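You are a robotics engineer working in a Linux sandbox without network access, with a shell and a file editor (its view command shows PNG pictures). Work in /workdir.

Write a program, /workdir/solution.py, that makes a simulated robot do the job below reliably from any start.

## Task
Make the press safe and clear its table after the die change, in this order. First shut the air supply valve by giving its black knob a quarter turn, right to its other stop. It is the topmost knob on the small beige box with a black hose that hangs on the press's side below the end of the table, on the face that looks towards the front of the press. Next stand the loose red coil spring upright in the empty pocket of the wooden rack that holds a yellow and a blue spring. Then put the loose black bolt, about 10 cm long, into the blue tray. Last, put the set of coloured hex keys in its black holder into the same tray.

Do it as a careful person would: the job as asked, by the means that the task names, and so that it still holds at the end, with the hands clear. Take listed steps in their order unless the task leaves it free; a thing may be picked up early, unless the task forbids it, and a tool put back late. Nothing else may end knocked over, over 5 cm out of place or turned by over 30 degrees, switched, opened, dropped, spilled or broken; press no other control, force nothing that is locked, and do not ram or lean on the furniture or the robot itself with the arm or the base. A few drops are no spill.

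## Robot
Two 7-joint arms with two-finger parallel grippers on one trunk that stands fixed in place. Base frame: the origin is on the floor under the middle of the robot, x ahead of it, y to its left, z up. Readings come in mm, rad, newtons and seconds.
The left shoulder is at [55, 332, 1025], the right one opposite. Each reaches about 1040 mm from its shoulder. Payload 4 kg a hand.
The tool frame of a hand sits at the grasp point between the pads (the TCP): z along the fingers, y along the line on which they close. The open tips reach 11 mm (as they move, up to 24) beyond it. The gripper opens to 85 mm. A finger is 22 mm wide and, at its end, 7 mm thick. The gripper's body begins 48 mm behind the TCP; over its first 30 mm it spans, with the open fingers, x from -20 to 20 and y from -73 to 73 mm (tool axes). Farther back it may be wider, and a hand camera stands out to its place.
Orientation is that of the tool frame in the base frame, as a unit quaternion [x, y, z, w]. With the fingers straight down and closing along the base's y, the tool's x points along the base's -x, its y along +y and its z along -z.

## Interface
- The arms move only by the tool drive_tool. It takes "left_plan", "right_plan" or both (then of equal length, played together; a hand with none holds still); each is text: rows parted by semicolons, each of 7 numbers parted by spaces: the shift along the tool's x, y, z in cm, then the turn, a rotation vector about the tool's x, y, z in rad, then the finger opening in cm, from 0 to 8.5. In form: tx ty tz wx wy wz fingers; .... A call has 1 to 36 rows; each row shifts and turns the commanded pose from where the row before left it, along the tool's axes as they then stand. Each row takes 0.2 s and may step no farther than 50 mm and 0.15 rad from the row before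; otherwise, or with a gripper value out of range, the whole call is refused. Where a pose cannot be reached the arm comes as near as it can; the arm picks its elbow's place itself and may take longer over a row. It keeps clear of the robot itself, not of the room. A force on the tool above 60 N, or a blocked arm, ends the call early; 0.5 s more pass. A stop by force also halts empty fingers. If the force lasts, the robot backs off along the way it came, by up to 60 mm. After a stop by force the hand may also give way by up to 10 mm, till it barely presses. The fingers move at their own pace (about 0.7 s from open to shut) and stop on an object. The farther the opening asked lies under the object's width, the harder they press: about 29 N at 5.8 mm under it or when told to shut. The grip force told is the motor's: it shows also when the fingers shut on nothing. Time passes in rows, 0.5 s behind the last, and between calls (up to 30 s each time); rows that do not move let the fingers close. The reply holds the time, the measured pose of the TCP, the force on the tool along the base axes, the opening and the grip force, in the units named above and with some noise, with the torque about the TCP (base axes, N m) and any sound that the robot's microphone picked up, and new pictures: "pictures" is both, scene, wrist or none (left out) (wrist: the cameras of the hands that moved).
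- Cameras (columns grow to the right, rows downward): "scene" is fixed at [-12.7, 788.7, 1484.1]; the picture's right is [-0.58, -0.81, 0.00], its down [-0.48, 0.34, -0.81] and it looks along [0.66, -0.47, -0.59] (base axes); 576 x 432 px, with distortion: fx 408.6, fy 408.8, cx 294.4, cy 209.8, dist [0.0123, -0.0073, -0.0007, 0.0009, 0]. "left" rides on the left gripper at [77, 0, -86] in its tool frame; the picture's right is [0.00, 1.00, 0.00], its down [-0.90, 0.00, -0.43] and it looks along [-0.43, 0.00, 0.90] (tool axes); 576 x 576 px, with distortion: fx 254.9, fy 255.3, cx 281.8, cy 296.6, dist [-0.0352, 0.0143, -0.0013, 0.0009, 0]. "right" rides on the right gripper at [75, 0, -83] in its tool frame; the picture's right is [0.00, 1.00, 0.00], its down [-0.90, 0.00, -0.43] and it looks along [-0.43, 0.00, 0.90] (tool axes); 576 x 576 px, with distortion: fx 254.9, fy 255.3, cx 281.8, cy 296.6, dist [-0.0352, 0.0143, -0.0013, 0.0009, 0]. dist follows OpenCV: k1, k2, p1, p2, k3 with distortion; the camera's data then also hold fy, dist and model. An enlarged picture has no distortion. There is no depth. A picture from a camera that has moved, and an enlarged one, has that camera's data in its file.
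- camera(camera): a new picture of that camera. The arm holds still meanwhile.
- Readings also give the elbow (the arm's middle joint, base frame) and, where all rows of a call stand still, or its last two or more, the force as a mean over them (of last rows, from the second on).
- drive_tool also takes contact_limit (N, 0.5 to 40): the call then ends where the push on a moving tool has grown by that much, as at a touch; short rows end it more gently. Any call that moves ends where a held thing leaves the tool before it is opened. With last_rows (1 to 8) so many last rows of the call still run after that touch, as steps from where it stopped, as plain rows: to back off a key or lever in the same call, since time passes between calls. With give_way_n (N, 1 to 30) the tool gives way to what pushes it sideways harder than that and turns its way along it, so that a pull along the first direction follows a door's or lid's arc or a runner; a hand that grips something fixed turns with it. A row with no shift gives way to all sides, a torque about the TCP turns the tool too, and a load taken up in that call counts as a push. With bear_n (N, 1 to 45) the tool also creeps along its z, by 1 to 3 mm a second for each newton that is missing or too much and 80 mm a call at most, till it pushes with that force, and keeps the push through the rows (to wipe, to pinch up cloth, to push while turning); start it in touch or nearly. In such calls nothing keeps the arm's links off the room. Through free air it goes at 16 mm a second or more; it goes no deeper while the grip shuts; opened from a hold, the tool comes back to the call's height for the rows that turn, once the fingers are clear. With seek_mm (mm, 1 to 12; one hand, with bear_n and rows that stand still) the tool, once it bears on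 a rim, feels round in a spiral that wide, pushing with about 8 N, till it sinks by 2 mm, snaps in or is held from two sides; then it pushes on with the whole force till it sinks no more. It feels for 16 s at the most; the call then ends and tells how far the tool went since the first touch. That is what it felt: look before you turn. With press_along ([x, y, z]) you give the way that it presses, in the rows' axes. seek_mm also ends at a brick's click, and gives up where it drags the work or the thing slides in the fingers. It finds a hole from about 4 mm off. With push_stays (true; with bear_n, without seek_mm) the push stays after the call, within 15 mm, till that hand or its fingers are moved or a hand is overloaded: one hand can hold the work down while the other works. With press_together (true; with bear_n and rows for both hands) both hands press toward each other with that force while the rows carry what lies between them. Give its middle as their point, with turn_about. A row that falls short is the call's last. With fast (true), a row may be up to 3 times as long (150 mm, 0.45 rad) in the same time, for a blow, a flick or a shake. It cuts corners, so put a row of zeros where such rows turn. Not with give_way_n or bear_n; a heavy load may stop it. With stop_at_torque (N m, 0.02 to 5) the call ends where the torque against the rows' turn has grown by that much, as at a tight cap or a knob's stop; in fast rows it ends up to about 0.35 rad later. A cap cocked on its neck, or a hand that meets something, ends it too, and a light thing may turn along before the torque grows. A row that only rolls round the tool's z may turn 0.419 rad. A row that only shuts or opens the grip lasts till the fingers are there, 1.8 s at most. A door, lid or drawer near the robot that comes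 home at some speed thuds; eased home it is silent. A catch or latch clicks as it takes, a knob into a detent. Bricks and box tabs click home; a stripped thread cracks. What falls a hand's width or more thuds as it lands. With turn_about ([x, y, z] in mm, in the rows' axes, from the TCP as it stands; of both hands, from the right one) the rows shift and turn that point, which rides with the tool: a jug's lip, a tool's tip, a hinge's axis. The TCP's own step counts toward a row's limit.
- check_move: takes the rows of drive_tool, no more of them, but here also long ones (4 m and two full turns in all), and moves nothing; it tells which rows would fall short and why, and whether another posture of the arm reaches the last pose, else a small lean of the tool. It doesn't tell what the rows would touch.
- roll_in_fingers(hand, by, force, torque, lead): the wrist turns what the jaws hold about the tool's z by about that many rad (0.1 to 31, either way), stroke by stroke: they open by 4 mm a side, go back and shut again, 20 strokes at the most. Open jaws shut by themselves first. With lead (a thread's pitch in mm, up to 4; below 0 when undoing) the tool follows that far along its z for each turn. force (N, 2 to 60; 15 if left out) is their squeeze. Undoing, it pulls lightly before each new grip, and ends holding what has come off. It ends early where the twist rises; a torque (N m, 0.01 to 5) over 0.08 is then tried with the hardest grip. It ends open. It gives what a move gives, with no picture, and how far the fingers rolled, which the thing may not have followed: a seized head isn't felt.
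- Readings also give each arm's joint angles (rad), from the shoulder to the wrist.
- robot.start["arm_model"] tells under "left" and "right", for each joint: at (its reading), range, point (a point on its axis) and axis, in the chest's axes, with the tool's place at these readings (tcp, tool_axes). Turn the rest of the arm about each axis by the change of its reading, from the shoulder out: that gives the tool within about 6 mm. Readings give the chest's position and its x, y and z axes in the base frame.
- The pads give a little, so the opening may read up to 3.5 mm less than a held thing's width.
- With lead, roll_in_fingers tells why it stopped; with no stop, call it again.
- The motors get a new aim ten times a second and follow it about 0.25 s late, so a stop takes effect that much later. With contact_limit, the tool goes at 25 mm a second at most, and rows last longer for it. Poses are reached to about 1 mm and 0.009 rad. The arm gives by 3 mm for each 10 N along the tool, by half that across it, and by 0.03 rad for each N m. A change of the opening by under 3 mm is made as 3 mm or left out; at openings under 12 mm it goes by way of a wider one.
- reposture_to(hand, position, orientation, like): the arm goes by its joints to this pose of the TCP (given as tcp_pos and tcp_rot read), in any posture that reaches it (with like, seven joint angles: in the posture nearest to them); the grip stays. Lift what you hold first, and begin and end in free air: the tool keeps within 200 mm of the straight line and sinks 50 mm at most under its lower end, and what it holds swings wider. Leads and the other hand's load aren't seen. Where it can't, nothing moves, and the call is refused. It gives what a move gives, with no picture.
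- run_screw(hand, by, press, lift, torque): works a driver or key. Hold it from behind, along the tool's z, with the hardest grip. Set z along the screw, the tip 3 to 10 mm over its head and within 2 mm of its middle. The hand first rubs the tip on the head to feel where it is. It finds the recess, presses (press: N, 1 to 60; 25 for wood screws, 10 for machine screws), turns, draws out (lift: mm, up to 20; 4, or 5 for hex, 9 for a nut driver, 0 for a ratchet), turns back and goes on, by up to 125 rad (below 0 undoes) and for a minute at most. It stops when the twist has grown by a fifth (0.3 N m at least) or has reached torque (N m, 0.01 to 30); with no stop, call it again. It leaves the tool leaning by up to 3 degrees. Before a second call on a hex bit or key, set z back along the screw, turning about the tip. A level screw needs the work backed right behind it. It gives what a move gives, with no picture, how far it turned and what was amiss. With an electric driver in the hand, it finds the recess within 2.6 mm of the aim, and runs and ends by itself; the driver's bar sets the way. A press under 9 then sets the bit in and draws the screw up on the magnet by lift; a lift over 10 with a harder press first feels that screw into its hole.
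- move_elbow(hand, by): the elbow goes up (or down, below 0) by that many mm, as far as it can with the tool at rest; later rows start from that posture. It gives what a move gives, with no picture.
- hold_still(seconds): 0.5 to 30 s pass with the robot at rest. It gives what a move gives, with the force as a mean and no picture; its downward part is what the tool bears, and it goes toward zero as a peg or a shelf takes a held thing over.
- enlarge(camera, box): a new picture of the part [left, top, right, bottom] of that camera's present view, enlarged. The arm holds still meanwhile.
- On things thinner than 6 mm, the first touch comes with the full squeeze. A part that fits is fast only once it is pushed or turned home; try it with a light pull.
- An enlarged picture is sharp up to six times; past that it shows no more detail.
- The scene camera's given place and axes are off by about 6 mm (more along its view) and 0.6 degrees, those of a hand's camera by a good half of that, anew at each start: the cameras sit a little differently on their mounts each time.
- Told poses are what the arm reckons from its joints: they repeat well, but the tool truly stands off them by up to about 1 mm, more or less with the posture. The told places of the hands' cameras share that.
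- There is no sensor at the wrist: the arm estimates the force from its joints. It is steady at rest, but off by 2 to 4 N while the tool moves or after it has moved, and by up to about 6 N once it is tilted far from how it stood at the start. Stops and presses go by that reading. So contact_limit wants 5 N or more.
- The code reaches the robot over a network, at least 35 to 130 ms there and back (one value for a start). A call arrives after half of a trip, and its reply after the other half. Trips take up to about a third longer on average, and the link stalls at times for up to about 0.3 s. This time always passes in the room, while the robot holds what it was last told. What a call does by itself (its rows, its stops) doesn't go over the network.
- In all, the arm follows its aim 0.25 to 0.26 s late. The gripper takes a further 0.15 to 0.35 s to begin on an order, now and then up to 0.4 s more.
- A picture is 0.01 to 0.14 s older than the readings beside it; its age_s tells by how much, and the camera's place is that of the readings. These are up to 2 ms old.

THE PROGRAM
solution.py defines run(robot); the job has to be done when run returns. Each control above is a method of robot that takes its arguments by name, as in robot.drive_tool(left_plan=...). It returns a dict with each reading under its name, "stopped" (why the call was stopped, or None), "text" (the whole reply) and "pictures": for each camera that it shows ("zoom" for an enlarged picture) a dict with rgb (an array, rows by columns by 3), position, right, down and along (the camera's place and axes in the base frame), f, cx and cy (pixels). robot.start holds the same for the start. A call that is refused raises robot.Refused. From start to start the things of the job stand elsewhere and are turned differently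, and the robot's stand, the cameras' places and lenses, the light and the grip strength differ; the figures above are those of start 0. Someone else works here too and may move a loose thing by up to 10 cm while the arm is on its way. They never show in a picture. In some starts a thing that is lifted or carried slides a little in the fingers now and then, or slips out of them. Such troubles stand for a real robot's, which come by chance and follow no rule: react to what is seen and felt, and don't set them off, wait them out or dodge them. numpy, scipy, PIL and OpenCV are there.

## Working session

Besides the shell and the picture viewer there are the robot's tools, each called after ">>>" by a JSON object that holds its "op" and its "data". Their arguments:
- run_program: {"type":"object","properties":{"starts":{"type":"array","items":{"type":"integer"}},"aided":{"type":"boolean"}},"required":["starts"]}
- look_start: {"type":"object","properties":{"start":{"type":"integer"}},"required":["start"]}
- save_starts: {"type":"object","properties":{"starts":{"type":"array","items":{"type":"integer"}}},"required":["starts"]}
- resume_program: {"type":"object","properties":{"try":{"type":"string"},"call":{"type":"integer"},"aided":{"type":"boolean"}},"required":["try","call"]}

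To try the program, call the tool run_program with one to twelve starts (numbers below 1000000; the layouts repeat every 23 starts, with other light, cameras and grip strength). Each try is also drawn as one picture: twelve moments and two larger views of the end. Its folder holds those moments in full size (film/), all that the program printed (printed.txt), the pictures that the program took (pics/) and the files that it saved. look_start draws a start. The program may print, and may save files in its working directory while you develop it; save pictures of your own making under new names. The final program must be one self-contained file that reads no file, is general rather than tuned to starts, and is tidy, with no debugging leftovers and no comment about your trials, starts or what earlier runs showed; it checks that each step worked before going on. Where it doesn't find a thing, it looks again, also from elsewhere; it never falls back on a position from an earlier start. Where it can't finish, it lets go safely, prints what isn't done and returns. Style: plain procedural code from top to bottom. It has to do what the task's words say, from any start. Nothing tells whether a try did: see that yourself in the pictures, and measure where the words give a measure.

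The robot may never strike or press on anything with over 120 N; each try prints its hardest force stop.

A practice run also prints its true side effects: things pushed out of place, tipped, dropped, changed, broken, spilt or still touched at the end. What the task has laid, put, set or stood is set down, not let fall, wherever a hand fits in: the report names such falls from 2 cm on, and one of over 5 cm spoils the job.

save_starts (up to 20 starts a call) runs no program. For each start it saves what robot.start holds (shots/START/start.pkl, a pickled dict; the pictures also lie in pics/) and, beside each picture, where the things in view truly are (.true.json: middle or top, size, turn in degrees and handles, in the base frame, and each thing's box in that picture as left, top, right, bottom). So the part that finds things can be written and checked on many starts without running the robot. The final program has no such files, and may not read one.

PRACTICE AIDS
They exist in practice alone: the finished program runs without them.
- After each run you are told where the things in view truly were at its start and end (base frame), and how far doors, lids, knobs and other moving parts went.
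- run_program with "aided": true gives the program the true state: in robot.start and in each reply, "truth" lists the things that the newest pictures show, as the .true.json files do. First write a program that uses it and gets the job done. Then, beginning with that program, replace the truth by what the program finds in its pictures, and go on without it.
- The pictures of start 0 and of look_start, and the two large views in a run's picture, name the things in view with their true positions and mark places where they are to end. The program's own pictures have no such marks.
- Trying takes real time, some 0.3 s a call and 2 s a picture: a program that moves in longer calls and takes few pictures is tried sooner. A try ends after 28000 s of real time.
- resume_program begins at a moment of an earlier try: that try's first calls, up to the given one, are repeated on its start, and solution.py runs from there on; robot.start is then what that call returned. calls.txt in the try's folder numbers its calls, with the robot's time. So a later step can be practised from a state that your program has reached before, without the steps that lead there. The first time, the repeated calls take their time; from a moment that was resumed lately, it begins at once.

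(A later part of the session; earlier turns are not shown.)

```bash
cd /workdir/dev; cat parts/p3_plan.py
```

```text
# ---------------------------------------------------------------- planning a pick and a place

def stands(name, pose):
    """Whether a long thing stands on its end."""
    return abs(pose[2, 0 if name == "keys" else 2]) > 0.8


def footing(name, pose):
    """The level frame under the middle of a thing; x runs along the thing where that lies."""
    balls = thing_balls(name)
    centres = apply(pose, balls[:, :3])
    along = pose[:3, 0 if (name == "keys") != stands(name, pose) else 2]
    return make_pose((*middle(name, pose)[:2], (centres[:, 2] - balls[:, 3]).min()), turn("z", np.arctan2(along[1], along[0])))


def grips(name, pose, skew):
    """Ways to take a thing: the tool's poses in the thing's frame before and after the fingers shut, their openings
    at those times, a cost, and a number that is the same for grips that hold the thing alike. The shutting fingers
    may turn a lying thing by up to skew."""
    frame, ends, askew = footing(name, pose), (0, np.pi), 0
    if name == "tray":
        side, along, tilt, roll = grid(np.arange(4), np.linspace(-1, 1, 15), np.radians(np.arange(-65, 66, 5)), ends)
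        out, run = np.where(side % 2, TRAY_SIZE[0], TRAY_SIZE[1]) / 2, np.where(side % 2, TRAY_SIZE[1], TRAY_SIZE[0]) / 2
        width, frame = 3.0, pose
        spot = spin("z", side * np.pi / 2) @ shift(along * (run - 26), out - 2, TRAY_SIZE[2] - 6)
        cost, kinds = 0.5 * np.abs(along) + np.abs(tilt), np.arange(len(side))
    elif stands(name, pose):
        azimuth, tilt, roll = grid(np.radians(np.arange(0, 360, 90 if name == "keys" else 10)),
                                   np.radians(np.arange(10, 71, 5)), [0])
        width = {"spring": 2 * SPRING_RADIUS, "bolt": 2 * BOLT_RADIUS, "keys": KEYS_SIZE[1]}[name]
        spot = spin("z", azimuth) @ shift(z=2 * (middle(name, pose)[2] - frame[2, 3]) - 20)
        cost, kinds = 0.5 * np.abs(tilt - 0.5), tilt
    else:
        leans = [0] if name == "keys" else np.radians((0, -15, 15, -28, 28))
        end, along, lean, askew, tilt, roll = grid(ends, (-32, -16, 0, 16), leans, np.radians(np.arange(-skew, skew + 1, 10)),
                                                   np.radians(np.arange(0, 66, 5)), ends)
        width = {"spring": 2 * SPRING_RADIUS, "bolt": 2 * BOLT_RADIUS, "keys": KEYS_SIZE[1 + (abs(pose[2, 1]) > 0.7)]}[name]
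        axis = middle(name, pose)[2] - frame[2, 3]
        lift = np.maximum(4 + 12 * np.cos(tilt) + 11 * np.sin(tilt) - axis, 0) + 0.3 * width * np.abs(lean)
        spot = spin("z", end) @ shift(along, 0, axis) @ spin("x", lean) @ shift(z=lift)
        cost = 4 * askew ** 2 + np.abs(along) / 30 + 0.5 * tilt + 2 * np.abs(lean)
        kinds = np.round(1000 * along + 100 * tilt + 100 * roll + 7 * lean + (name == "bolt") * end, 2)
    spot, pad = np.linalg.inv(pose) @ frame @ spot, shift(z=12 - finger_tip(width))
    return SimpleNamespace(before=spot @ make_pose(rotation=pointing(askew, tilt, roll)) @ pad,
                           after=spot @ make_pose(rotation=pointing(0, tilt, roll)) @ pad,
                           open=min(width + 28 + (skew > 10) * 22, 85), shut=width, cost=cost, kinds=kinds)


def backed(tools, length):
    """Tool poses on the way back from a grip, which runs between straight up and back along the fingers."""
    return make_pose(unit((0, 0, 1) - tools[..., :3, 2]) * length) @ tools


def tool_cost(hand, tools, widths, solids):
    """How awkward and how tight each tool pose is, with its way in; infinite where it is out of reach or touches."""
    cost = np.full(len(tools), np.inf)
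    reach = stretch(hand, tools)
    outward = unit((tools[:, :3, 3] - shoulder(hand)) * (1, 1, 0))
    facing = np.sum(outward * (tools[:, :3, 2] + tools[:, :3, 0]), 1)
    rows = np.flatnonzero((reach < STRETCH) & (reach > 330) & (facing > -0.8) & (tools[:, 2, 2] < -0.2))
    gaps = np.full(len(tools), 20.0)
    for width, back in [(width, 0) for width in widths] + [(widths[0], back) for back in (15, 35, 60, 90)]:
        gaps[rows] = np.minimum(gaps[rows], balls_gap(backed(tools[rows], back), hand_balls(width), solids, 20.0))
        rows = rows[gaps[rows] > 3]
    cost[rows] = (12 / gaps + np.maximum(reach - 690, 0) / 30 + 0.7 * (1.4 - facing))[rows]
    return cost


def pick_costs(name, hand, ways, things):
    """The cost of each grip on a thing where it is."""
    picks, solids = things[name] @ ways.before, room_solids((name, "table"), things) + thing_solids(name, things[name])
    cost = ways.cost + tool_cost(hand, picks, (ways.open,), solids)
    rows = np.flatnonzero(np.isfinite(cost))
    table = [box(state.press, FURNITURE["table"])]
    cost[rows[balls_gap(picks[rows], hand_balls(ways.shut), table) < 2]] = np.inf
    return cost


def load_balls(name, grip, width):
    """Balls in the tool frame that fill the hand and the thing that it holds."""
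    load = thing_balls(name)
    load[:, :3] = apply(np.linalg.inv(grip), load[:, :3])
    return np.vstack([hand_balls(width), load])


def carry_way(hand, balls, pick, place, solids):
    """The lowest clear way for a loaded tool from its pose to above a place, or None."""
    for rise in range(0, 170, 10):
        height = max(pick[2, 3], place[2, 3]) + rise
        way = [pick, shift(z=height - pick[2, 3]) @ pick, shift(z=height - place[2, 3]) @ place]
        if stretch(hand, np.array(way)).max() > STRETCH + 3:
            return None
        if balls_gap(between([way[1], *way[1:]], 12, 0.1), balls, solids, 25.0).min() > 18:
            return way
    return None


def riders(things):
    return [name for name in ("bolt", "keys") if name in things and "tray" in things and in_tray(name, things)]


def plan_move(name, goals, goal_cost, things, skew=0):
    """The best way to take a thing from where it is to one of the goal poses, or None."""
    if not len(goals):
        return None
    ways, best = grips(name, things[name], skew), None
    others = room_solids((name, "table", *(riders(things) if name == "tray" else ())), things)
    for hand in HANDS:
        picks, cost = things[name] @ ways.before, pick_costs(name, hand, ways, things) + 0.3 * (hand != state.busy)
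        cost[stretch(hand, goals[:, None] @ ways.after).min(0) > STRETCH if len(goals) < 9 else []] = np.inf
        order = np.argsort(cost)[:np.isfinite(cost).sum()]
        for index in order[np.sort(np.unique(ways.kinds[order], return_index=True)[1])][:40]:
            if best and cost[index] + goal_cost.min() + 0.6 > best.cost:
                break
            places = goals @ ways.after[index]
            total = cost[index] + goal_cost + tool_cost(hand, places, (ways.shut + RELEASE, ways.shut), others)
            for choice in np.argsort(total)[:3]:
                if not np.isfinite(total[choice]) or best and total[choice] >= best.cost - 0.1:
                    break
                way = [picks[index]] if name == "tray" else carry_way(
                    hand, load_balls(name, ways.after[index], ways.shut), picks[index], places[choice], room_solids((name,), things))
                if way is None:
                    continue
                poses = [backed(picks[index], HOVER), *way, places[choice], backed(places[choice], 90)]
                joints = best_posture(hand, poses, room_solids((name,), things))
                if joints is not None:
                    best = SimpleNamespace(name=name, hand=hand, before=ways.before[index], after=ways.after[index],
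                                           open=ways.open, shut=ways.shut, goal=goals[choice], height=way[-1][2, 3],
                                           joints=joints, cost=total[choice])
                    break
    return best


def pocket(things):
    return things["rack"] @ shift(-POCKET_PITCH, 0, POCKET_FLOOR)


def pocket_goals(things):
    """The poses in which the spring stands in the free pocket, on either end, and their costs."""
    goals = pocket(things) @ spin("z", np.radians(np.arange(0, 360, 5)))
    goals = np.concatenate([goals, goals @ shift(z=SPRING_LENGTH) @ spin("x", np.pi)])
    return goals, np.zeros(len(goals))


def tray_goals(name, things):
    """Poses in which a thing rests on the tray's floor, clear of its walls and of what is in it, and their costs."""
    x, y, yaw = grid(np.arange(-48, 49, 12), np.arange(-75, 76, 15), np.radians(np.arange(0, 360, 10)))
    rest = np.linalg.inv(footing(name, things[name])) @ things[name]
    goals = things["tray"] @ make_pose(np.column_stack([x, y, 0 * x + TRAY_FLOOR]), turn("z", yaw)) @ rest
    solids = thing_solids("tray", things["tray"])[:4]
    solids += [solid for other in riders(things) if other != name for solid in thing_solids(other, things[other])]
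    gaps = balls_gap(goals, thing_balls(name), solids, 25.0)
    cost = 20 / np.maximum(gaps, 1)
    if name == "bolt":
        cost += (75 - np.abs(y)) / 10 + (48 - np.abs(x)) / 60
    return goals[gaps > 7], cost[gaps > 7]


def tray_pulls(things):
    """The states of the table after the tray is drawn towards the robot by more and more."""
    tray = things["tray"]
    room = apply(np.linalg.inv(state.press), tray[:3, 3])[0] - FURNITURE["table"][0] - 100
    straighten = np.clip(wrap(np.pi / 2 - heading(tray), np.pi), -0.5, 0.5)
    for pull, (side, angle) in product(np.arange(room % 55 + 55, room + 1, 55), ((0, 0), (-0.25, 0), (-0.15, straighten))):
        move = make_pose(state.press[:3, :3] @ (-pull, side * pull, 0)) @ tray @ spin("z", angle) @ np.linalg.inv(tray)
        yield {name: move @ pose if name in ("tray", *riders(things)) else pose for name, pose in things.items()}


def staging_goals(name, things):
    """Free places on the table, clear of its slots and of the tray's way, where a hand can take a thing steeply."""
    x, y, yaw = grid(np.arange(90, 340, 25), np.arange(-220, -70, 25), np.radians(np.arange(0, 360, 15)))
    frames = state.press @ make_pose(np.column_stack([x, y, 0 * x + TABLE_Z]), turn("z", yaw))
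    goals = frames @ np.linalg.inv(footing(name, things[name])) @ things[name]
    solids = room_solids((name, "table"), things)
    solids += [solid for pulled in list(tray_pulls(things))[::2] for solid in thing_solids("tray", pulled["tray"])]
    slots = [box(state.press, (x - 5, x + 5, -640, 200, 800, 1000)) for x in (15, *SLOTS)]
    gaps = balls_gap(goals, thing_balls(name), solids + slots, 50.0)
    moved = np.linalg.norm(goals - things[name], axis=(1, 2)) > 30
    cost = np.min([tool_cost(hand, frames @ make_pose((0, 0, 30), pointing(end, tilt)), (64,), solids) + 3 * tilt
                   for hand, end, tilt in product(HANDS, (0, np.pi), (0.25, 0.45, 0.6))], 0) + 20 / np.maximum(gaps, 1)
    good = (gaps > 12) & moved & np.isfinite(cost)
    return goals[good], cost[good]


def plan_tray_pull(name, things):
    """A move of the tray towards the robot after which a hand can set a thing down in it, or None."""
    solids = room_solids(("tray", "table", *riders(things)), things)
    for pulled in tray_pulls(things):
        if balls_gap(between([things["tray"], pulled["tray"]], 20, 1), thing_balls("tray"), solids)[1:].min() < 4:
            continue
        onward = plan_move(name, *tray_goals(name, pulled), pulled, 10)
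        plan = onward and onward.cost < EASY and plan_move("tray", pulled["tray"][None], np.zeros(1), things)
        if plan:
            return plan
    return None


def plan_drag(things):
    """A slide of the keys under lightly pressing fingertips to where a hand can take them, or None. With the fingers
    shut they are only drawn along; under two tips spread along their top they can be turned as well."""
    pose, frame = things["keys"], footing("keys", things["keys"])
    others, ways = room_solids(("keys", "table"), things), grips("keys", pose, 30)
    top = 2 * (middle("keys", pose)[2] - frame[2, 3])
    holds = []
    for width, alongs, azimuths in ((0, (-30, 0, 30), np.arange(0, 360, 15)), (64, (0,), (90, 270))):
        along, azimuth, tilt = grid(alongs, np.radians(azimuths), np.radians(np.arange(20, 73, 4)))
        tools = frame @ shift(along, 0, top) @ make_pose(rotation=pointing(azimuth, tilt)) @ shift(11, 0, -finger_tip(width))
        holds += [(hand, width, tools, tool_cost(hand, tools, (width,), others) + tilt + np.abs(along) / 30) for hand in HANDS]
    best, start = None, np.linalg.inv(state.press) @ frame
    for back, side, angle in product((0, 35, 70, 105), (-50, 0, 50, 100, 150), np.radians((0, -20, 20, -40, 40))):
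        share, length = np.linspace(0, 1, 8), np.hypot(back, side)
        track = shift(-back * share, side * share) @ start @ spin("z", angle * share)
        astride = np.abs(track[:, 0, 3, None] - SLOTS).min(1) < 26 - 50 * np.abs(track[:, 0, 0])
        moves = state.press @ track @ np.linalg.inv(frame)
        if length < 30 + 55 * abs(angle) or astride[1:].any() or track[-1, 0, 3] < 90:
            continue
        if np.any(balls_gap(moves[1:] @ pose, thing_balls("keys"), others) < np.minimum(2 * np.arange(1, 8), 6)):
            continue
        gain = min(pick_costs("keys", hand, ways, {**things, "keys": moves[-1] @ pose}).min() for hand in HANDS)
        gain = min(gain, 12 + np.hypot(*(track[-1, :2, 3] - (270, -130))) / 20) + length / 150 + abs(angle)
        for hand, width, tools, cost in holds:
            rows = np.flatnonzero(gain + cost < (best.cost if best else np.inf))
            if angle and not width or not len(rows):
                continue
            total = gain + cost[rows] + np.max([tool_cost(hand, move @ tools[rows], (width,), others) for move in moves[[2, 4, 7]]], 0)
            if total.min() < (best.cost if best else np.inf):
                way = moves @ tools[rows[np.argmin(total)]]
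                joints = best_posture(hand, [backed(way[0], HOVER), *way, backed(way[-1], 90)], others)
                if joints is not None:
                    best = SimpleNamespace(name="keys", hand=hand, before=np.linalg.inv(pose) @ way[0], after=None,
                                           open=width, goal=moves[-1] @ pose, joints=joints, cost=total.min())
    return best


def in_tray(name, things):
    """Whether the middle of a thing lies within the tray's walls and below its rim."""
    place = apply(np.linalg.inv(things["tray"]), middle(name, things[name]))
    return bool(np.all(np.abs(place) < TRAY_SIZE / (2, 2, 1) - (12, 12, 0)))


def in_pocket(things):
    """Whether the spring stands upright on the floor of the free pocket."""
    place = apply(np.linalg.inv(pocket(things)), middle("spring", things["spring"]))
    return bool(abs(things["spring"][2, 2]) > 0.98 and np.all(np.abs(place - (0, 0, SPRING_LENGTH / 2)) < 12))


def plan_staging(name, things):
    """A move that leaves a thing where it is easier to take, or None."""
    goals = staging_goals(name, things)
    return plan_move(name, *goals, things, 10) or plan_move(name, *goals, things, 30)


def plan_spring(things):
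    return plan_move("spring", *pocket_goals(things), things) or plan_staging("spring", things)


def plan_into_tray(name, things):
    """The next move that gets a thing into the tray, or nearer to that, or None."""
    direct = plan_move(name, *tray_goals(name, things), things, 10)
    if direct and direct.cost < EASY:
        return direct
    return plan_tray_pull(name, things) or plan_staging(name, things) or name == "keys" and plan_drag(things) or direct


def plan_tray_back(things):
    goals = between([things["tray"], state.tray_home], 5, 0.05)[::-1][:5]
    return plan_move("tray", goals, np.arange(len(goals)) * 1.0, things)


def knob_grip(knob, angle, lean):
    """The tool's pose with the pads on the sides of the knob's blade, leaning (by x, z) away from the press's bed."""
    z = unit(np.array([lean[0], -1, lean[1]]))
    y = unit(np.cross(z, lean[2] * np.array([-np.sin(angle), 0, np.cos(angle)])))
    return knob @ make_pose((0, 25, 0), np.column_stack([np.cross(y, z), y, z])) @ shift(z=8 - finger_tip(12))


def plan_valve(knob):
    """The hand, its lean and its first posture with which the knob is turned with the most room."""
    best = (0, None)
    for hand, *lean in product(HANDS, (0.2, 0.25, 0.3, 0.35), (0, -0.1, -0.2), (1, -1)):
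        grip = knob_grip(knob, KNOB_OPEN, lean)
        poses = [grip @ shift(z=-HOVER), grip, grip @ spin("z", -1.0), grip @ spin("z", -1.8)]
        room = min(balls_gap(between(poses, 20, 0.1), hand_balls(35), room_solids(("valve box",))).min(), 20)
        joints = best_posture(hand, poses, room_solids()) if room > max(best[0], 5) else None
        if joints is not None:
            links = arm_gap(hand, follow(hand, joints, poses)[0][0], room_solids()).min()
            best = max(best, (min(room, links / 2) - 10 * np.hypot(*lean[:2]), (hand, lean, joints)), key=lambda b: b[0])
    if best[1] is None:
        raise Trouble("the valve is out of reach")
    return best[1]
```

```bash
cd /workdir/dev; cat parts/p4_steps.py parts/dbg.py; cat mk.sh; ls ../runs | tail -5
```

```text
# ---------------------------------------------------------------- looking round

def overlook(spot, length):
    """A view of a spot on the table from as steeply above as a hand can get, or None."""
    for tilt, hand in product(np.radians(np.arange(20, 61, 5)), sorted(HANDS, key=lambda h: np.linalg.norm(spot - shoulder(h)))):
        x, y, _ = spot - shoulder(hand)
        pose = make_pose(spot, pointing(np.arctan2(y, x), tilt)) @ shift(-77, 0, 86 - length)
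        if stretch(hand, pose) < 700 and balls_gap(pose, hand_balls(85), room_solids())[0] > 50:
            joints = best_posture(hand, [pose, pose], room_solids())
            if joints is not None:
                bring(hand, joints, 85)
                return look(hand)
    return None


def apart(name, a, b):
    """How far the points of a thing lie apart in two poses, at most."""
    points = thing_balls(name)[:, :3] if name != "rack" else [(-POCKET_PITCH, 0, 0), (POCKET_PITCH, 0, 0)]
    return np.linalg.norm(apply(a, points) - apply(b, points), axis=1).max()


def renew(name, pose):
    """Take a new pose for a thing; what lies in the tray goes along with it."""
    things = state.things
    for rider in riders(things) if name == "tray" else ():
        things[rider] = pose @ np.linalg.inv(things[name]) @ things[rider]
    things[name] = pose


def take_stock(needed):
    """Look over the table for the loose things, and from other places for the needed ones that did not show."""
    things, missing = state.things, ["rack", "tray", "spring", "keys", "bolt"]
    for spot in VANTAGES:
        view = overlook(apply(state.press, (*spot[:2], TABLE_Z)), spot[2])
        for name in list(missing) if view else ():
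            seen = locate(name, view, things.get(name))
            if name in riders(things) and (seen is None or not in_tray(name, {**things, name: seen})):
                seen = things[name]
            if seen is not None:
                missing.remove(name)
                if name not in things or apart(name, seen, things[name]) > MOVED:
                    renew(name, seen)
        if not set(missing) & set(needed):
            return
    raise Trouble("could not find the " + " and the ".join(name for name in missing if name in needed))


def survey():
    """Calibrate the hands' cameras and find the press, looking farther to the sides if need be."""
    for hand in HANDS:
        park(hand)
        set_fingers(hand, 85)
    views = calibrate("left") + calibrate("right")
    state.press = find_press(views)
    if state.press is None:
        state.press = find_press([glance(view, (0.2, pan, 0)) for view, pan in zip(views, (0.3, -0.3, 0.3, -0.3))])
    if state.press is None:
        raise Trouble("could not find the press's table")


# ---------------------------------------------------------------- handling

def close_in(plan):
    """Bring the hand near to a thing, looking at it on the way. False if it is not where the plan has it."""
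    name, hand, things = plan.name, plan.hand, state.things
    planned = things[name]
    bring(hand, plan.joints, plan.open)
    for back in (HOVER, NEAR):
        drive(hand, [backed(things[name] @ plan.before, back)], step=25)
        state.tag = f"{name} back {back:.0f}"
        seen = locate(name, look(hand), things[name])
        if seen is not None:
            renew(name, seen)
        if seen is None or apart(name, seen, planned) > MOVED:
            drive(hand, [backed(planned @ plan.before, HOVER)], step=25)
            return False
    return True


def holds(plan):
    return abs(opening(plan.hand) - plan.shut) < min(6, plan.shut - 1)


def grasp(plan):
    """Go the last bit and shut the fingers. False if something was in the way or they hold nothing."""
    if drive(plan.hand, [state.things[plan.name] @ plan.before], step=10, contact_limit=10):
        return False
    set_fingers(plan.hand, 0)
    return holds(plan)


def lower(hand, place):
    """Let the tool down on a place until it meets something. Gives how far above the place it stopped."""
    if not drive(hand, [shift(z=10) @ place], step=10, contact_limit=8):
        drive(hand, [shift(z=-10) @ place], step=2, contact_limit=6)
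    return tool_pose(hand)[2, 3] - place[2, 3]


def at_height(pose, height):
    return shift(z=height - pose[2, 3]) @ pose


def set_down(plan, anchor):
    """Lower the held thing on its goal, which goes with the anchor. False, with the hand up again, where it won't go."""
    name, hand, things, goal = plan.name, plan.hand, state.things, plan.goal
    if anchor:
        state.tag = f"{name} over"
        view = behind(look(hand), thing_solids(name, tool_pose(hand) @ np.linalg.inv(plan.after)))
        seen = locate(anchor, view, things[anchor])
        if seen is None or apart(anchor, seen, things[anchor]) > MOVED:
            return False
        goal = seen @ np.linalg.inv(things[anchor]) @ goal
        renew(anchor, seen)
    for x, y in NUDGES if anchor == "rack" else NUDGES[:1]:
        place = make_pose(state.press[:3, :3] @ (x, y, 0)) @ goal @ plan.after
        drive(hand, [at_height(place, tool_pose(hand)[2, 3])], step=10)
        if lower(hand, place) < 14 or not holds(plan):
            things[name] = goal
            return True
        drive(hand, [shift(z=8) @ tool_pose(hand)])
    drive(hand, [at_height(tool_pose(hand), plan.height)], step=20)
    return False


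def carry(plan):
    """Lift the held thing, take it over to its goal and set it down; failing that, set it down where it was."""
    hand, pick = plan.hand, tool_pose(plan.hand)
    after = {**state.things, plan.name: plan.goal}
    anchor = "rack" if plan.name == "spring" and in_pocket(after) else "tray" if plan.name in riders(after) else None
    stop = (drive(hand, [at_height(pick, plan.height)], step=20)
            or drive(hand, [at_height(plan.goal @ plan.after, plan.height)], step=30))
    if holds(plan) and (stop or not set_down(plan, anchor)) and holds(plan):
        drive(hand, [at_height(pick, plan.height)], step=30)
        if holds(plan):
            lower(hand, pick)


def slide(plan):
    """Draw the held tray over the table, tipped back a little so that its front does not catch in the slots."""
    hand = plan.hand
    start = tool_pose(hand) @ np.linalg.inv(plan.after)
    ahead = unit((plan.goal - start)[:3, 3] * (1, 1, 0))
    tip = twist(0.04 * np.cross(ahead, (0, 0, 1)))
    rears = [make_pose(pose[:3, 3] - ahead * (np.abs(ahead @ pose[:3, :2]) @ (TRAY_SIZE[:2] / 2 - 12))) for pose in (start, plan.goal)]
    tipped = [rear @ tip @ np.linalg.inv(rear) @ pose @ plan.after for rear, pose in zip(rears, (start, plan.goal))]
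    drive(hand, tipped[:1], swing=0.02)
    drive(hand, tipped[1:], step=8, contact_limit=9)
    back = tool_pose(hand) @ np.linalg.inv(plan.after)
    renew("tray", make_pose((*back[:2, 3], TABLE_Z), turn("z", heading(back))))
    drive(hand, [state.things["tray"] @ plan.after], swing=0.02)


def drag(plan):
    """Put the fingertips on top of the keys and draw them along."""
    hand, start = plan.hand, state.things[plan.name] @ plan.before
    if not drive(hand, [shift(z=14) @ start], step=10, contact_limit=10) and abs(lower(hand, start)) < 8:
        goal = at_height(plan.goal @ plan.before, tool_pose(hand)[2, 3])
        drive(hand, [goal], step=4, swing=0.04, bear_n=10, press_along=(-start[2, :3]).tolist())
        state.things[plan.name] = plan.goal


def perform(plan):
    """Carry out a plan, leave the hand clear and see where the thing has got to. False if it is not in sight."""
    name, hand, things = plan.name, plan.hand, state.things
    if name == "tray" and state.tray_home is None:
        state.tray_home = things[name]
    if plan.after is None:
        drag(plan)
    elif grasp(plan):
        (slide if name == "tray" else carry)(plan)
    if plan.after is not None and state.width[hand] == 0 and opening(hand) > 1:
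        set_fingers(hand, opening(hand) + RELEASE)
    drive(hand, [backed(tool_pose(hand), 90)], step=25)
    set_fingers(hand, 85)
    state.tag = f"{name} left"
    seen = locate(name, look(hand), things[name])
    if seen is not None:
        renew(name, seen)
    elif name != "tray":
        del things[name]


def work(needed, done, choose):
    """Make the chosen moves, looking over the table between them, until the step is seen to be done."""
    state.tag = "stock"
    take_stock(needed)
    for _ in range(16):
        if done(state.things):
            return
        plan = choose(state.things)
        note(plan)
        if not plan:
            raise Trouble("no hand can reach it")
        before = state.things[plan.name]
        if close_in(plan):
            perform(plan)
        elif state.things[plan.name] is not before:
            continue
        if not (all(name in state.things for name in needed) and done(state.things)):
            state.tag = "stock"
            take_stock(needed)
    if not done(state.things):
        raise Trouble("too many attempts failed")


# ---------------------------------------------------------------- the job

def turn_knob(hand, grip):
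    """Roll the gripped knob until its stop is felt."""
    for _ in range(4):
        rolled = -heading(np.linalg.inv(grip) @ tool_pose(hand))
        stop = drive(hand, [grip @ spin("z", -min(max(rolled + 0.2, 1.75), 2.0))], swing=0.05, stop_at_torque=0.5)
        rolled = -heading(np.linalg.inv(grip) @ tool_pose(hand))
        note(("knob", round(np.degrees(rolled)), stop and stop[:60]))
        if stop and rolled > KNOB_OPEN - KNOB_SHUT:
            return


def shut_valve():
    state.tag = "stock"
    take_stock(())
    knob = state.press @ shift(z=KNOB_Z)
    hand, lean, joints = plan_valve(knob)
    bring(hand, joints, 35)
    start, turned = tool_pose(hand), False
    for back in (HOVER, NEAR, 80, NEAR, 100, NEAR, 70, NEAR):
        drive(hand, [knob_grip(knob, KNOB_OPEN, lean) @ shift(z=-back)], 35, step=25)
        state.tag = f"valve back {back:.0f}"
        seen = find_knob(look(hand), knob)
        if seen is None:
            continue
        knob, angle = seen
        if turned and abs(angle - KNOB_SHUT) < np.radians(5):
            drive(hand, [start], step=25)
            return
        grip = knob_grip(knob, angle, lean)
        if back == NEAR and not drive(hand, [grip @ shift(z=-25), grip], step=10, contact_limit=10):
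            if set_fingers(hand, 11) > 12:
                turn_knob(hand, knob_grip(knob, KNOB_OPEN, lean))
                turned = True
            set_fingers(hand, 35)
        if back == NEAR:
            drive(hand, [tool_pose(hand) @ shift(z=-NEAR)], step=25)
    drive(hand, [start], step=25)
    raise Trouble("the knob was not seen at its other stop")


def rack_spring():
    work(("rack", "spring"), in_pocket, plan_spring)


def put_in_tray(name):
    work(("tray", name), lambda things: in_tray(name, things), lambda things: plan_into_tray(name, things))


def put_tray_back():
    if state.tray_home is not None:
        work(("tray",), lambda things: apart("tray", things["tray"], state.tray_home) < 30, plan_tray_back)


def run(robot):
    begin(robot)
    steps = [("shutting the air valve", shut_valve),
             ("standing the red spring in the rack", rack_spring),
             ("putting the bolt into the tray", lambda: put_in_tray("bolt")),
             ("putting the hex keys into the tray", lambda: put_in_tray("keys"))]
    try:
        state.tag = "survey"
        survey()
        while steps:
            steps[0][1]()
            steps.pop(0)
    except Trouble as trouble:
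        print(f"Not done: {'; '.join(what for what, _ in steps)}. Reason: {trouble}.")
    try:
        put_tray_back()
    except Trouble as trouble:
        print(f"Not done: sliding the tray back to its place. Reason: {trouble}.")
    try:
        for hand in HANDS:
            park(hand)
    except Trouble as trouble:
        print(f"Not done: parking the hands. Reason: {trouble}.")


# ---- development only
import json, time, pickle
np.set_printoptions(precision=2, suppress=True, linewidth=200)
NAMES={'die spring':'spring','short slot bolt':'bolt','parts tray':'tray','hex key set':'keys'}
def truth_things(truth):
    out={}
    for t in truth:
        if t['name'] in NAMES and NAMES[t['name']] not in out and 'foot_top_z' in t:
            c=np.array(t['centre'],float); c[2]=t['foot_top_z'][0]
            out[NAMES[t['name']]]=make_pose(c,turn('z',np.radians(t['yaw'])))
            if t.get('tilt',0)>8: dlog('   TILTED',t)
        if t['name']=='free spring pocket':
            out['rack']=make_pose(t['top'],turn('z',np.radians(t['yaw']-90)))@shift(POCKET_PITCH,0,-11)
    return out
def truth_press(truth):
    pk=[t for t in truth if t['name']=='free spring pocket'][0]
    R=turn('z',np.radians(pk['yaw']-90))
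    return make_pose(np.array(pk['top'])-R@np.array([138.6,-310,911]),R)
def dlog(*a):
    if getattr(state,'ncall',0): print(*a,file=open('debug.txt','a'))
def note(p):
    if isinstance(p,SimpleNamespace):
        kind='drag' if p.after is None else 'move'
        tool=state.things[p.name]@p.before
        t=f"{kind}-{p.name}/{p.hand[0]}/c{p.cost:.0f}/t{np.degrees(np.arccos(-tool[2,2])):.0f}"
        print(t,end=' '); dlog('PLAN',t,'from',state.things[p.name][:3,3],'to',p.goal[:3,3])
    else: dlog('NOTE',p)
_call=call
LOG=[]
def call(control,**a):
    try:
        r=_call(control,**a)
    except state.robot.Refused as e:
        print('REFUSED',control,e); dlog('REFUSED',control,e); raise
    if 'truth' in r: state.truth=r['truth']
    state.ncall=getattr(state,'ncall',0)+1
    if r.get('pictures'):
        LOG.append(dict(call=state.ncall,tag=getattr(state,'tag',''),truth=r.get('truth'),reading=dict(state.reading),time=r.get('time_s'),
             things=dict(state.things),mount=dict(state.mount),press=state.press,pictures={k:{a:b for a,b in v.items() if a!='rgb'} for k,v in r['pictures'].items()}))
        pickle.dump(LOG,open('log.pkl','wb'))
        dlog(f"  [{state.ncall}] picture",getattr(state,'tag',''),*[f"{k} {middle(k,v).round()} {np.degrees(heading(v)):.0f}" for k,v in truth_things(r.get('truth') or []).items() if k==getattr(state,'tag','').split(' ')[0]])
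    if r['stopped'] and 'left the tool' in r['stopped']: print('SLIP',end=' ')
    if control=='reposture_to' and r['stopped']: print('STOP',r['stopped'],tool_pose(a['hand'])[:3,3],a['position'])
    if control in('drive_tool','reposture_to'):
        h=a.get('hand') or ('left' if 'left_plan' in a else 'right')
        if control=='drive_tool' or r['stopped']:
            p=tool_pose(h)[:3,3]
            dlog(f"  [{state.ncall}] {r['time_s']:.1f} {control[:5]} {h[0]} {p.round(1)} w{opening(h)} g{r[h+'_gripper_force']} F{r[h+'_wrist_force']}",(r['stopped'] or '')[:90],r.get('sound','') or '')
    return r

_locate=locate
def locate(name,view,guess=None):
    t=time.process_time(); r=_locate(name,view,guess)
    T=truth_things(getattr(state,'truth',None) or []).get(name); err=''
    if r is not None and T is not None:
        D=np.linalg.inv(T)@r; d=(middle(name,r)-middle(name,T))@T[:3,:3]; y=np.degrees(wrap(heading(D),{'spring':1e-6,'bolt':np.pi/2,'tray':np.pi}.get(name,2*np.pi)))
        err=f"err {d[0]:.1f} {d[1]:.1f} {d[2]:.1f} yaw {y:.1f}"+(' BAD' if np.linalg.norm(d)>10 or abs(y)>10 else '')
    dlog(f"     locate {name}",[round(float(s),2) for s,_ in state.found[1:]],None if r is None else (middle(name,r).round().tolist(),round(np.degrees(heading(r))),'up %.1f'%r[2,2]),err,'' if r is None or guess is None else 'moved %.0f'%apart(name,r,guess),'%.1fs'%(time.process_time()-t))
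    return r
_find_press=find_press
def find_press(views):
    r=_find_press(views); state.ncall=getattr(state,'ncall',0)
    dlog('     press',None if r is None else (r[:2,3],np.degrees(heading(r)).round(2)),np.ravel(state.found) if r is not None else '',[(m[:3,3],np.degrees(Rotation.from_matrix(m[:3,:3]).as_rotvec())) for m in state.mount.values()])
    return r
_find_knob=find_knob
def find_knob(view,guess):
    r=_find_knob(view,guess); dlog('     knob',None if r is None else (r[0][:3,3],np.degrees(r[1]).round(1)),state.found); return r
#!/bin/bash
# mk.sh [extra]
cd /workdir/dev; cat parts/p0_head.py parts/p1_motion.py parts/p2a_core.py parts/p2b_find.py parts/p3_plan.py parts/p4_steps.py parts/dbg.py $1 > ../solution.py; python -m py_compile ../solution.py
019_start19
019_start2
019_start4
020_start1
020_start19
```

```bash
cd /workdir/runs; ls 020_start19; cat 020_start19/printed.txt; cut -c1-170 020_start19/debug.txt
```

```text
calls.txt
debug.txt
film
film.png
log.pkl
pics
printed.txt
solution.py
move-spring/l/c2/t30 move-bolt/l/c5/t30 move-keys/l/c5/t35 move-keys/l/c5/t35 move-keys/l/c5/t30   [3] 10.7 drive l [ 439.9  328.8 1272.3] w85.0 g0.1 F[-1.3, 2.0, 0.1]  
  [6] 20.1 drive r [ 439.9 -328.5 1272.3] w85.0 g0.0 F[1.6, 0.7, 0.1]  
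  [7] picture survey
  [8] 22.8 drive l [ 435.4  309.8 1274.2] w85.0 g0.0 F[-1.5, 0.7, 0.2]  
  [9] picture survey
  [10] 24.6 drive l [ 446.2  373.  1281.7] w85.0 g0.0 F[-1.5, 1.5, -0.3]  
  [11] picture survey
  [12] picture survey
  [13] 28.5 drive r [ 435.4 -350.  1273.7] w85.0 g0.0 F[0.6, 0.4, 0.5]  
  [14] picture survey
  [15] 30.3 drive r [ 447.1 -283.8 1282.2] w85.0 g0.0 F[-0.1, -2.2, -0.5]  
  [16] picture survey
     locate rack [0.57] ([869.0, 223.0, 922.0], 45, 'up 1.0') err -1.2 3.3 0.0 yaw -0.1  6.0s
     press (array([511.8 , 300.88]), np.float64(45.19)) [0.64 0.73 0.58 1.   0.76 0.03 0.55 0.87] [(array([-0.27, -0.87,  0.4 ]), array([ 0.45,  0.4 , -0.  ])), (array([ 
  [19] picture stock
     locate rack [0.59] ([870.0, 222.0, 922.0], 45, 'up 1.0') err -0.3 2.2 0.0 yaw 0.0  2.0s
     locate tray [0.63] ([771.0, 667.0, 938.0], 53, 'up 1.0') err 0.3 -1.1 0.0 yaw -0.5  0.7s
     locate spring [0.8, 0.35] ([649.0, 291.0, 945.0], 5, 'up 1.0') err 0.8 -1.0 0.0 yaw -0.0  1.9s
     locate keys [0.72] ([909.0, 422.0, 914.0], 178, 'up 1.0') err 5.0 -1.0 0.0 yaw 0.6  4.9s
     locate bolt [0.57, 0.29] ([695.0, 493.0, 950.0], 8, 'up 1.0') err -0.2 0.2 0.0 yaw -0.9  6.4s
  [20] 67.0 drive l [ 571.2  407.5 1196.6] w35.1 g0.1 F[0.2, 0.5, 1.7]  
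  [26] 78.2 drive l [364.7 388.  533.1] w35.1 g0.1 F[-2.2, 3.2, 0.7]  
  [27] picture valve back 130
     knob (array([513.68, 301.63, 533.1 ]), np.float64(45.0)) (np.float64(0.6578318392311734), np.float64(0.8283842847987276), array([-1.04, -0.33]))
  [28] 80.0 drive l [436.9 350.4 533.2] w35.1 g0.1 F[-1.7, 1.4, 0.4]  
  [29] picture valve back 50
     knob (array([512.11, 302.7 , 533.52]), np.float64(44.5)) (np.float64(0.6669306215248169), np.float64(0.8470420919285582), array([-0.29,  0.87]))
  [30] 82.8 drive l [478.9 328.4 533.7] w35.1 g0.1 F[-2.2, 1.7, 1.2]  
  [31] 84.9 drive l [477.6 328.4 533.9] w14.8 g15.3 F[-5.7, 0.3, 1.2]  
  [32] 92.2 drive l [477.4 329.7 533. ] w15.2 g14.7 F[-2.8, 2.4, 0.6] stopped in row 34 (left hand): the torque grew by the amount asked; the commanded pose is  
NOTE ('knob', 91, 'stopped in row 34 (left hand): the torque grew by the amount')
  [33] 93.2 drive l [477.3 329.6 533.1] w34.7 g0.0 F[-2.2, 1.9, 1.1]  
  [34] 94.5 drive l [433.  353.1 532.3] w34.7 g0.0 F[-2.7, 2.6, -0.4]  
  [35] 97.9 drive l [408.1 366.6 533.5] w34.7 g0.1 F[-1.1, 2.4, -0.3]  
  [36] picture valve back 80
     knob (array([512.96, 301.55, 533.32]), np.float64(-46.2)) (np.float64(0.6955948919986316), np.float64(0.8369038490534605), array([1.45, 0.18]))
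  [37] 99.3 drive l [364.5 387.1 533.8] w34.7 g0.0 F[-0.5, 2.2, 0.2]  
  [38] 101.0 drive l [364.9 387.1 533.7] w85.0 g0.1 F[-1.0, 2.6, 0.1]  
  [43] picture stock
     locate rack [0.66] ([870.0, 222.0, 922.0], 45, 'up 1.0') err -0.5 2.6 0.0 yaw 0.3 moved 1 0.4s
     locate tray [0.67] ([771.0, 666.0, 938.0], 54, 'up 1.0') err -0.2 -1.2 0.0 yaw -0.4 moved 1 0.3s
     locate spring [0.86] ([649.0, 291.0, 945.0], 5, 'up 1.0') err 0.8 -0.7 0.0 yaw 0.0 moved 0 0.3s
     locate keys [0.79] ([909.0, 422.0, 914.0], 178, 'up 1.0') err 4.6 -0.9 0.0 yaw 0.5 moved 0 0.2s
     locate bolt [0.56, 0.53, 0.27] ([695.0, 493.0, 950.0], -6, 'up 1.0') err -0.2 0.3 0.0 yaw -14.8 BAD moved 5 5.3s
PLAN move-spring/l/c2/t30 from [649.28 291.24 900.  ] to [829.29 181.35 911.5 ]
  [44] 119.8 drive l [ 571.   407.1 1197.5] w67.1 g0.1 F[0.3, 0.4, 1.1]  
  [46] 123.0 drive l [ 610.2  294.6 1109.7] w67.1 g0.1 F[0.2, 0.3, 0.9]  
  [47] picture spring back 130 spring [649. 290. 945.] 128
     locate spring [0.89] ([649.0, 290.0, 945.0], 5, 'up 1.0') err 0.1 -0.1 0.0 yaw 0.0 moved 1 0.3s
  [48] 124.9 drive l [ 631.2  292.7 1032.2] w67.1 g0.1 F[0.2, 0.7, 1.6]  
  [49] picture spring back 50 spring [649. 290. 945.] 128
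     locate spring [0.89] ([649.0, 290.0, 945.0], 5, 'up 1.0') err -0.2 -0.3 0.0 yaw -0.0 moved 0 0.4s
  [50] 128.1 drive l [643.6 290.8 984.4] w67.1 g0.0 F[0.1, 0.2, 1.2]  
  [51] 129.8 drive l [643.5 290.4 984.6] w38.6 g26.4 F[-0.6, 0.7, 1.6]  
  [52] 131.6 drive l [ 643.   290.6 1085.3] w38.6 g26.8 F[-0.1, 0.6, -1.3]  
  [53] 134.1 drive l [ 824.5  179.8 1086.3] w38.6 g26.8 F[-0.8, 0.4, -0.5]  
  [54] picture spring over spring [ 830.  181. 1046.] 148
     locate rack [0.57, 0.5] ([872.0, 222.0, 922.0], 45, 'up 1.0') err 0.1 0.8 0.0 yaw 0.3 moved 2 2.1s
  [55] 137.2 drive l [ 825.7  179.7 1085.3] w38.6 g27.0 F[-0.7, -0.3, -1.6]  
  [56] 141.0 drive l [ 825.8  178.7 1006.1] w38.6 g26.8 F[0.0, 0.9, -1.2]  
  [57] 143.4 drive l [825.1 178.4 996.3] w38.6 g26.9 F[-0.9, 1.4, 1.2] stopped in row 9 (left hand): the force on the tool changed by as much as was asked; the c 
  [58] 144.7 drive l [825.2 178.4 996.6] w54.2 g0.0 F[-1.0, 1.3, 1.7]  
  [59] 146.1 drive l [ 801.9  171.8 1083.3] w54.2 g0.0 F[0.7, 1.0, 1.9]  
  [60] 147.5 drive l [ 802.   171.8 1083. ] w85.0 g0.0 F[-0.5, 1.5, 1.9]  
  [61] picture spring left spring [830. 179. 957.] 148
     locate spring [0.85] ([830.0, 180.0, 956.0], 25, 'up 1.0') err 0.5 -0.7 -0.5 yaw -0.0 moved 1 0.3s
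  [63] picture stock
     locate rack [0.6] ([869.0, 223.0, 922.0], 46, 'up 1.0') err -0.6 3.0 0.0 yaw 0.6 moved 3 0.3s
     locate tray [0.69] ([771.0, 666.0, 938.0], 54, 'up 1.0') err -0.1 -1.4 0.0 yaw 0.0 moved 2 0.3s
     locate spring [0.64] ([829.0, 182.0, 956.0], 25, 'up 1.0') err 2.4 -1.7 -0.5 yaw 0.0 moved 2 0.2s
     locate keys [0.78] ([909.0, 422.0, 914.0], 177, 'up 1.0') err 5.4 -1.1 0.0 yaw 0.0 moved 1 0.2s
     locate bolt [0.64] ([694.0, 493.0, 950.0], 6, 'up 1.0') err -0.2 0.9 0.0 yaw -2.9 moved 1 0.3s
PLAN move-bolt/l/c5/t30 from [694.87 492.75 900.  ] to [708.63 683.06 904.  ]
  [64] 155.8 drive l [ 570.7  407.1 1197.1] w44.1 g0.1 F[-0.6, -0.1, 1.3]  
  [66] 158.8 drive l [ 656.9  480.4 1116.7] w44.1 g0.0 F[0.0, 0.4, 0.9]  
  [67] picture bolt back 130 bolt [695. 493. 950.] 99
     locate bolt [0.74] ([695.0, 493.0, 950.0], 11, 'up 1.0') err -0.1 -0.3 0.0 yaw 1.6 moved 1 0.3s
  [68] 160.7 drive l [ 677.3  485.8 1039.9] w44.1 g0.1 F[0.3, 1.0, 1.4]  
  [69] picture bolt back 50 bolt [695. 493. 950.] 99
     locate bolt [0.75] ([695.0, 493.0, 950.0], 9, 'up 1.0') err -0.1 -0.1 0.0 yaw -0.1 moved 1 0.3s
  [70] 163.8 drive l [688.7 490.5 990.7] w44.1 g0.2 F[-0.9, 0.5, 1.4]  
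  [71] 165.2 drive l [688.6 490.8 991. ] w15.6 g26.3 F[-1.5, 1.4, 2.0]  
  [72] 166.8 drive l [ 689.   490.4 1084.1] w15.6 g26.9 F[-0.9, 0.1, -2.4]  
  [73] 169.6 drive l [ 705.5  677.4 1086.5] w15.6 g26.4 F[-0.1, 0.6, -1.8]  
  [74] picture bolt over bolt [ 709.  683. 1045.] 143
     locate tray [0.69] ([770.0, 668.0, 938.0], 55, 'up 1.0') err 0.6 0.6 0.0 yaw 0.6 moved 4 0.4s
  [75] 171.0 drive l [ 704.9  677.2 1086.7] w15.6 g26.9 F[0.3, 0.9, -1.9]  
  [76] 174.8 drive l [ 704.9  676.8 1005.8] w15.6 g26.6 F[-0.4, 0.8, -1.3]  
  [77] 177.5 drive l [704.6 677.7 994.9] w15.6 g26.2 F[0.5, 1.1, 1.9] stopped in row 10 (left hand): the force on the tool changed by as much as was asked; the  
  [78] 179.4 drive l [704.3 677.  993.9] w31.2 g0.0 F[0.2, -0.2, 1.7]  
  [79] 180.8 drive l [ 694.1  656.3 1081. ] w31.2 g0.0 F[-0.5, 0.4, 1.2]  
  [80] 182.4 drive l [ 694.4  656.3 1080.8] w85.0 g0.0 F[-0.3, 0.6, 1.4]  
  [81] picture bolt left bolt [708. 683. 954.] 144
     locate bolt [0.99] ([708.0, 684.0, 954.0], 54, 'up 1.0') err 0.8 -0.6 0.0 yaw -0.2 moved 1 0.3s
  [83] picture stock
     locate rack [0.59] ([870.0, 223.0, 922.0], 46, 'up 1.0') err -0.3 3.2 0.0 yaw 0.7 moved 3 0.3s
     locate tray [0.71] ([771.0, 666.0, 938.0], 54, 'up 1.0') err -0.1 -1.1 0.0 yaw -0.4 moved 4 0.3s
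     locate spring [0.65] ([829.0, 182.0, 956.0], 25, 'up 1.0') err 2.4 -1.8 -0.5 yaw 0.0 moved 2 0.2s
     locate keys [0.79] ([907.0, 423.0, 914.0], 177, 'up 1.0') err 6.7 -1.5 0.0 yaw 0.4 moved 2 0.2s
     locate bolt [0.63] ([707.0, 684.0, 954.0], 65, 'up 1.0') err 1.5 0.4 0.0 yaw 11.1 BAD moved 5 0.3s
PLAN move-keys/l/c5/t35 from [909.11 422.28 900.  ] to [794.34 650.48 904.  ]
  [84] 189.7 drive l [ 570.8  407.4 1196.6] w64.4 g0.1 F[-0.2, -0.2, 0.3]  
  [87] 193.9 drive l [ 863.8  424.  1053.3] w64.4 g0.0 F[-0.4, 0.5, 1.9]  
  [88] picture keys back 130 keys [914. 421. 914.] 177
     locate keys [0.77] ([915.0, 422.0, 914.0], 177, 'up 1.0') err -0.5 -0.8 0.0 yaw 0.4 moved 5 0.2s
  [89] 195.8 drive l [893.2 422.7 977.3] w64.4 g0.2 F[0.2, 1.4, 0.8]  
  [90] picture keys back 50 keys [827. 462. 914.] 175
     locate keys [0.14, 0.58] ([844.0, 456.0, 914.0], 174, 'up 1.0') err -17.7 4.2 0.0 yaw -1.2 BAD moved 80 3.3s
  [91] 200.6 drive l [ 863.   423.8 1054.2] w64.4 g0.0 F[-0.5, -0.6, 1.9]  
PLAN move-keys/l/c5/t35 from [844.23 456.27 900.  ] to [794.34 650.48 904.  ]
  [93] 204.3 drive l [ 798.9  461.4 1053.6] w64.4 g0.1 F[0.1, 0.5, 1.1]  
  [94] picture keys back 130 keys [825. 463. 914.] 175
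     locate keys [0.81] ([826.0, 463.0, 914.0], 175, 'up 1.0') err -0.7 0.1 0.0 yaw 0.1 moved 20 0.2s
  [95] 205.5 drive l [ 799.   461.4 1052.6] w64.4 g0.0 F[-1.0, -0.3, 0.5]  
PLAN move-keys/l/c5/t30 from [825.7  462.84 900.  ] to [794.34 650.48 904.  ]
  [97] 209.3 drive l [ 786.1  459.5 1055.4] w64.4 g0.0 F[0.3, 1.0, 2.4]  
  [98] picture keys back 130 keys [825. 463. 914.] 175
     locate keys [0.82] ([825.0, 463.0, 914.0], 175, 'up 1.0') err -0.3 -0.3 0.0 yaw -0.4 moved 1 0.2s
  [99] 211.0 drive l [807.2 461.5 977.9] w64.4 g0.2 F[-0.2, 0.8, 1.3]  
  [100] picture keys back 50 keys [825. 463. 914.] 175
     locate keys [0.84] ([825.0, 463.0, 914.0], 175, 'up 1.0') err -0.5 0.1 0.0 yaw 0.5 moved 1 0.2s
  [101] 214.1 drive l [819.2 462.5 930.1] w64.4 g0.0 F[-0.2, 0.6, 1.8]  
  [102] 215.8 drive l [819.2 462.5 930.6] w35.9 g26.8 F[0.8, 0.5, 2.9]  
  [103] 217.4 drive l [ 818.8  462.7 1022.8] w35.9 g26.6 F[0.0, -0.7, -1.2]  
  [104] 219.4 drive l [ 790.3  645.5 1024.8] w35.9 g26.9 F[0.1, -0.3, -0.2]  
  [105] picture keys over keys [ 796.  649. 1007.] -135
     locate tray [0.6] ([771.0, 667.0, 938.0], 54, 'up 1.0') err 0.8 -0.3 0.0 yaw 0.3 moved 1 0.3s
  [106] 220.9 drive l [ 790.3  646.9 1024.3] w35.9 g27.5 F[0.1, 1.1, 0.3]  
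  [107] 224.7 drive l [790.9 645.  943.7] w35.9 g27.0 F[0.4, 0.7, -1.0]  
  [108] 227.0 drive l [791.8 646.1 934.7] w35.9 g26.6 F[0.0, 0.6, 2.6] stopped in row 8 (left hand): the force on the tool changed by as much as was asked; the c 
  [109] 228.2 drive l [791.8 646.1 934.7] w52.3 g0.0 F[-0.1, 0.6, 2.4]  
  [110] 229.8 drive l [ 774.9  629.5 1021.3] w52.3 g0.0 F[0.4, 0.4, 1.5]  
  [111] 231.2 drive l [ 774.8  629.6 1021.6] w85.0 g0.0 F[0.4, 0.6, 1.2]  
  [112] picture keys left keys [797. 650. 918.] -136
     locate keys [0.86] ([796.0, 651.0, 918.0], -136, 'up 1.0') err 0.1 -0.9 0.0 yaw 0.0 moved 1 0.2s
```

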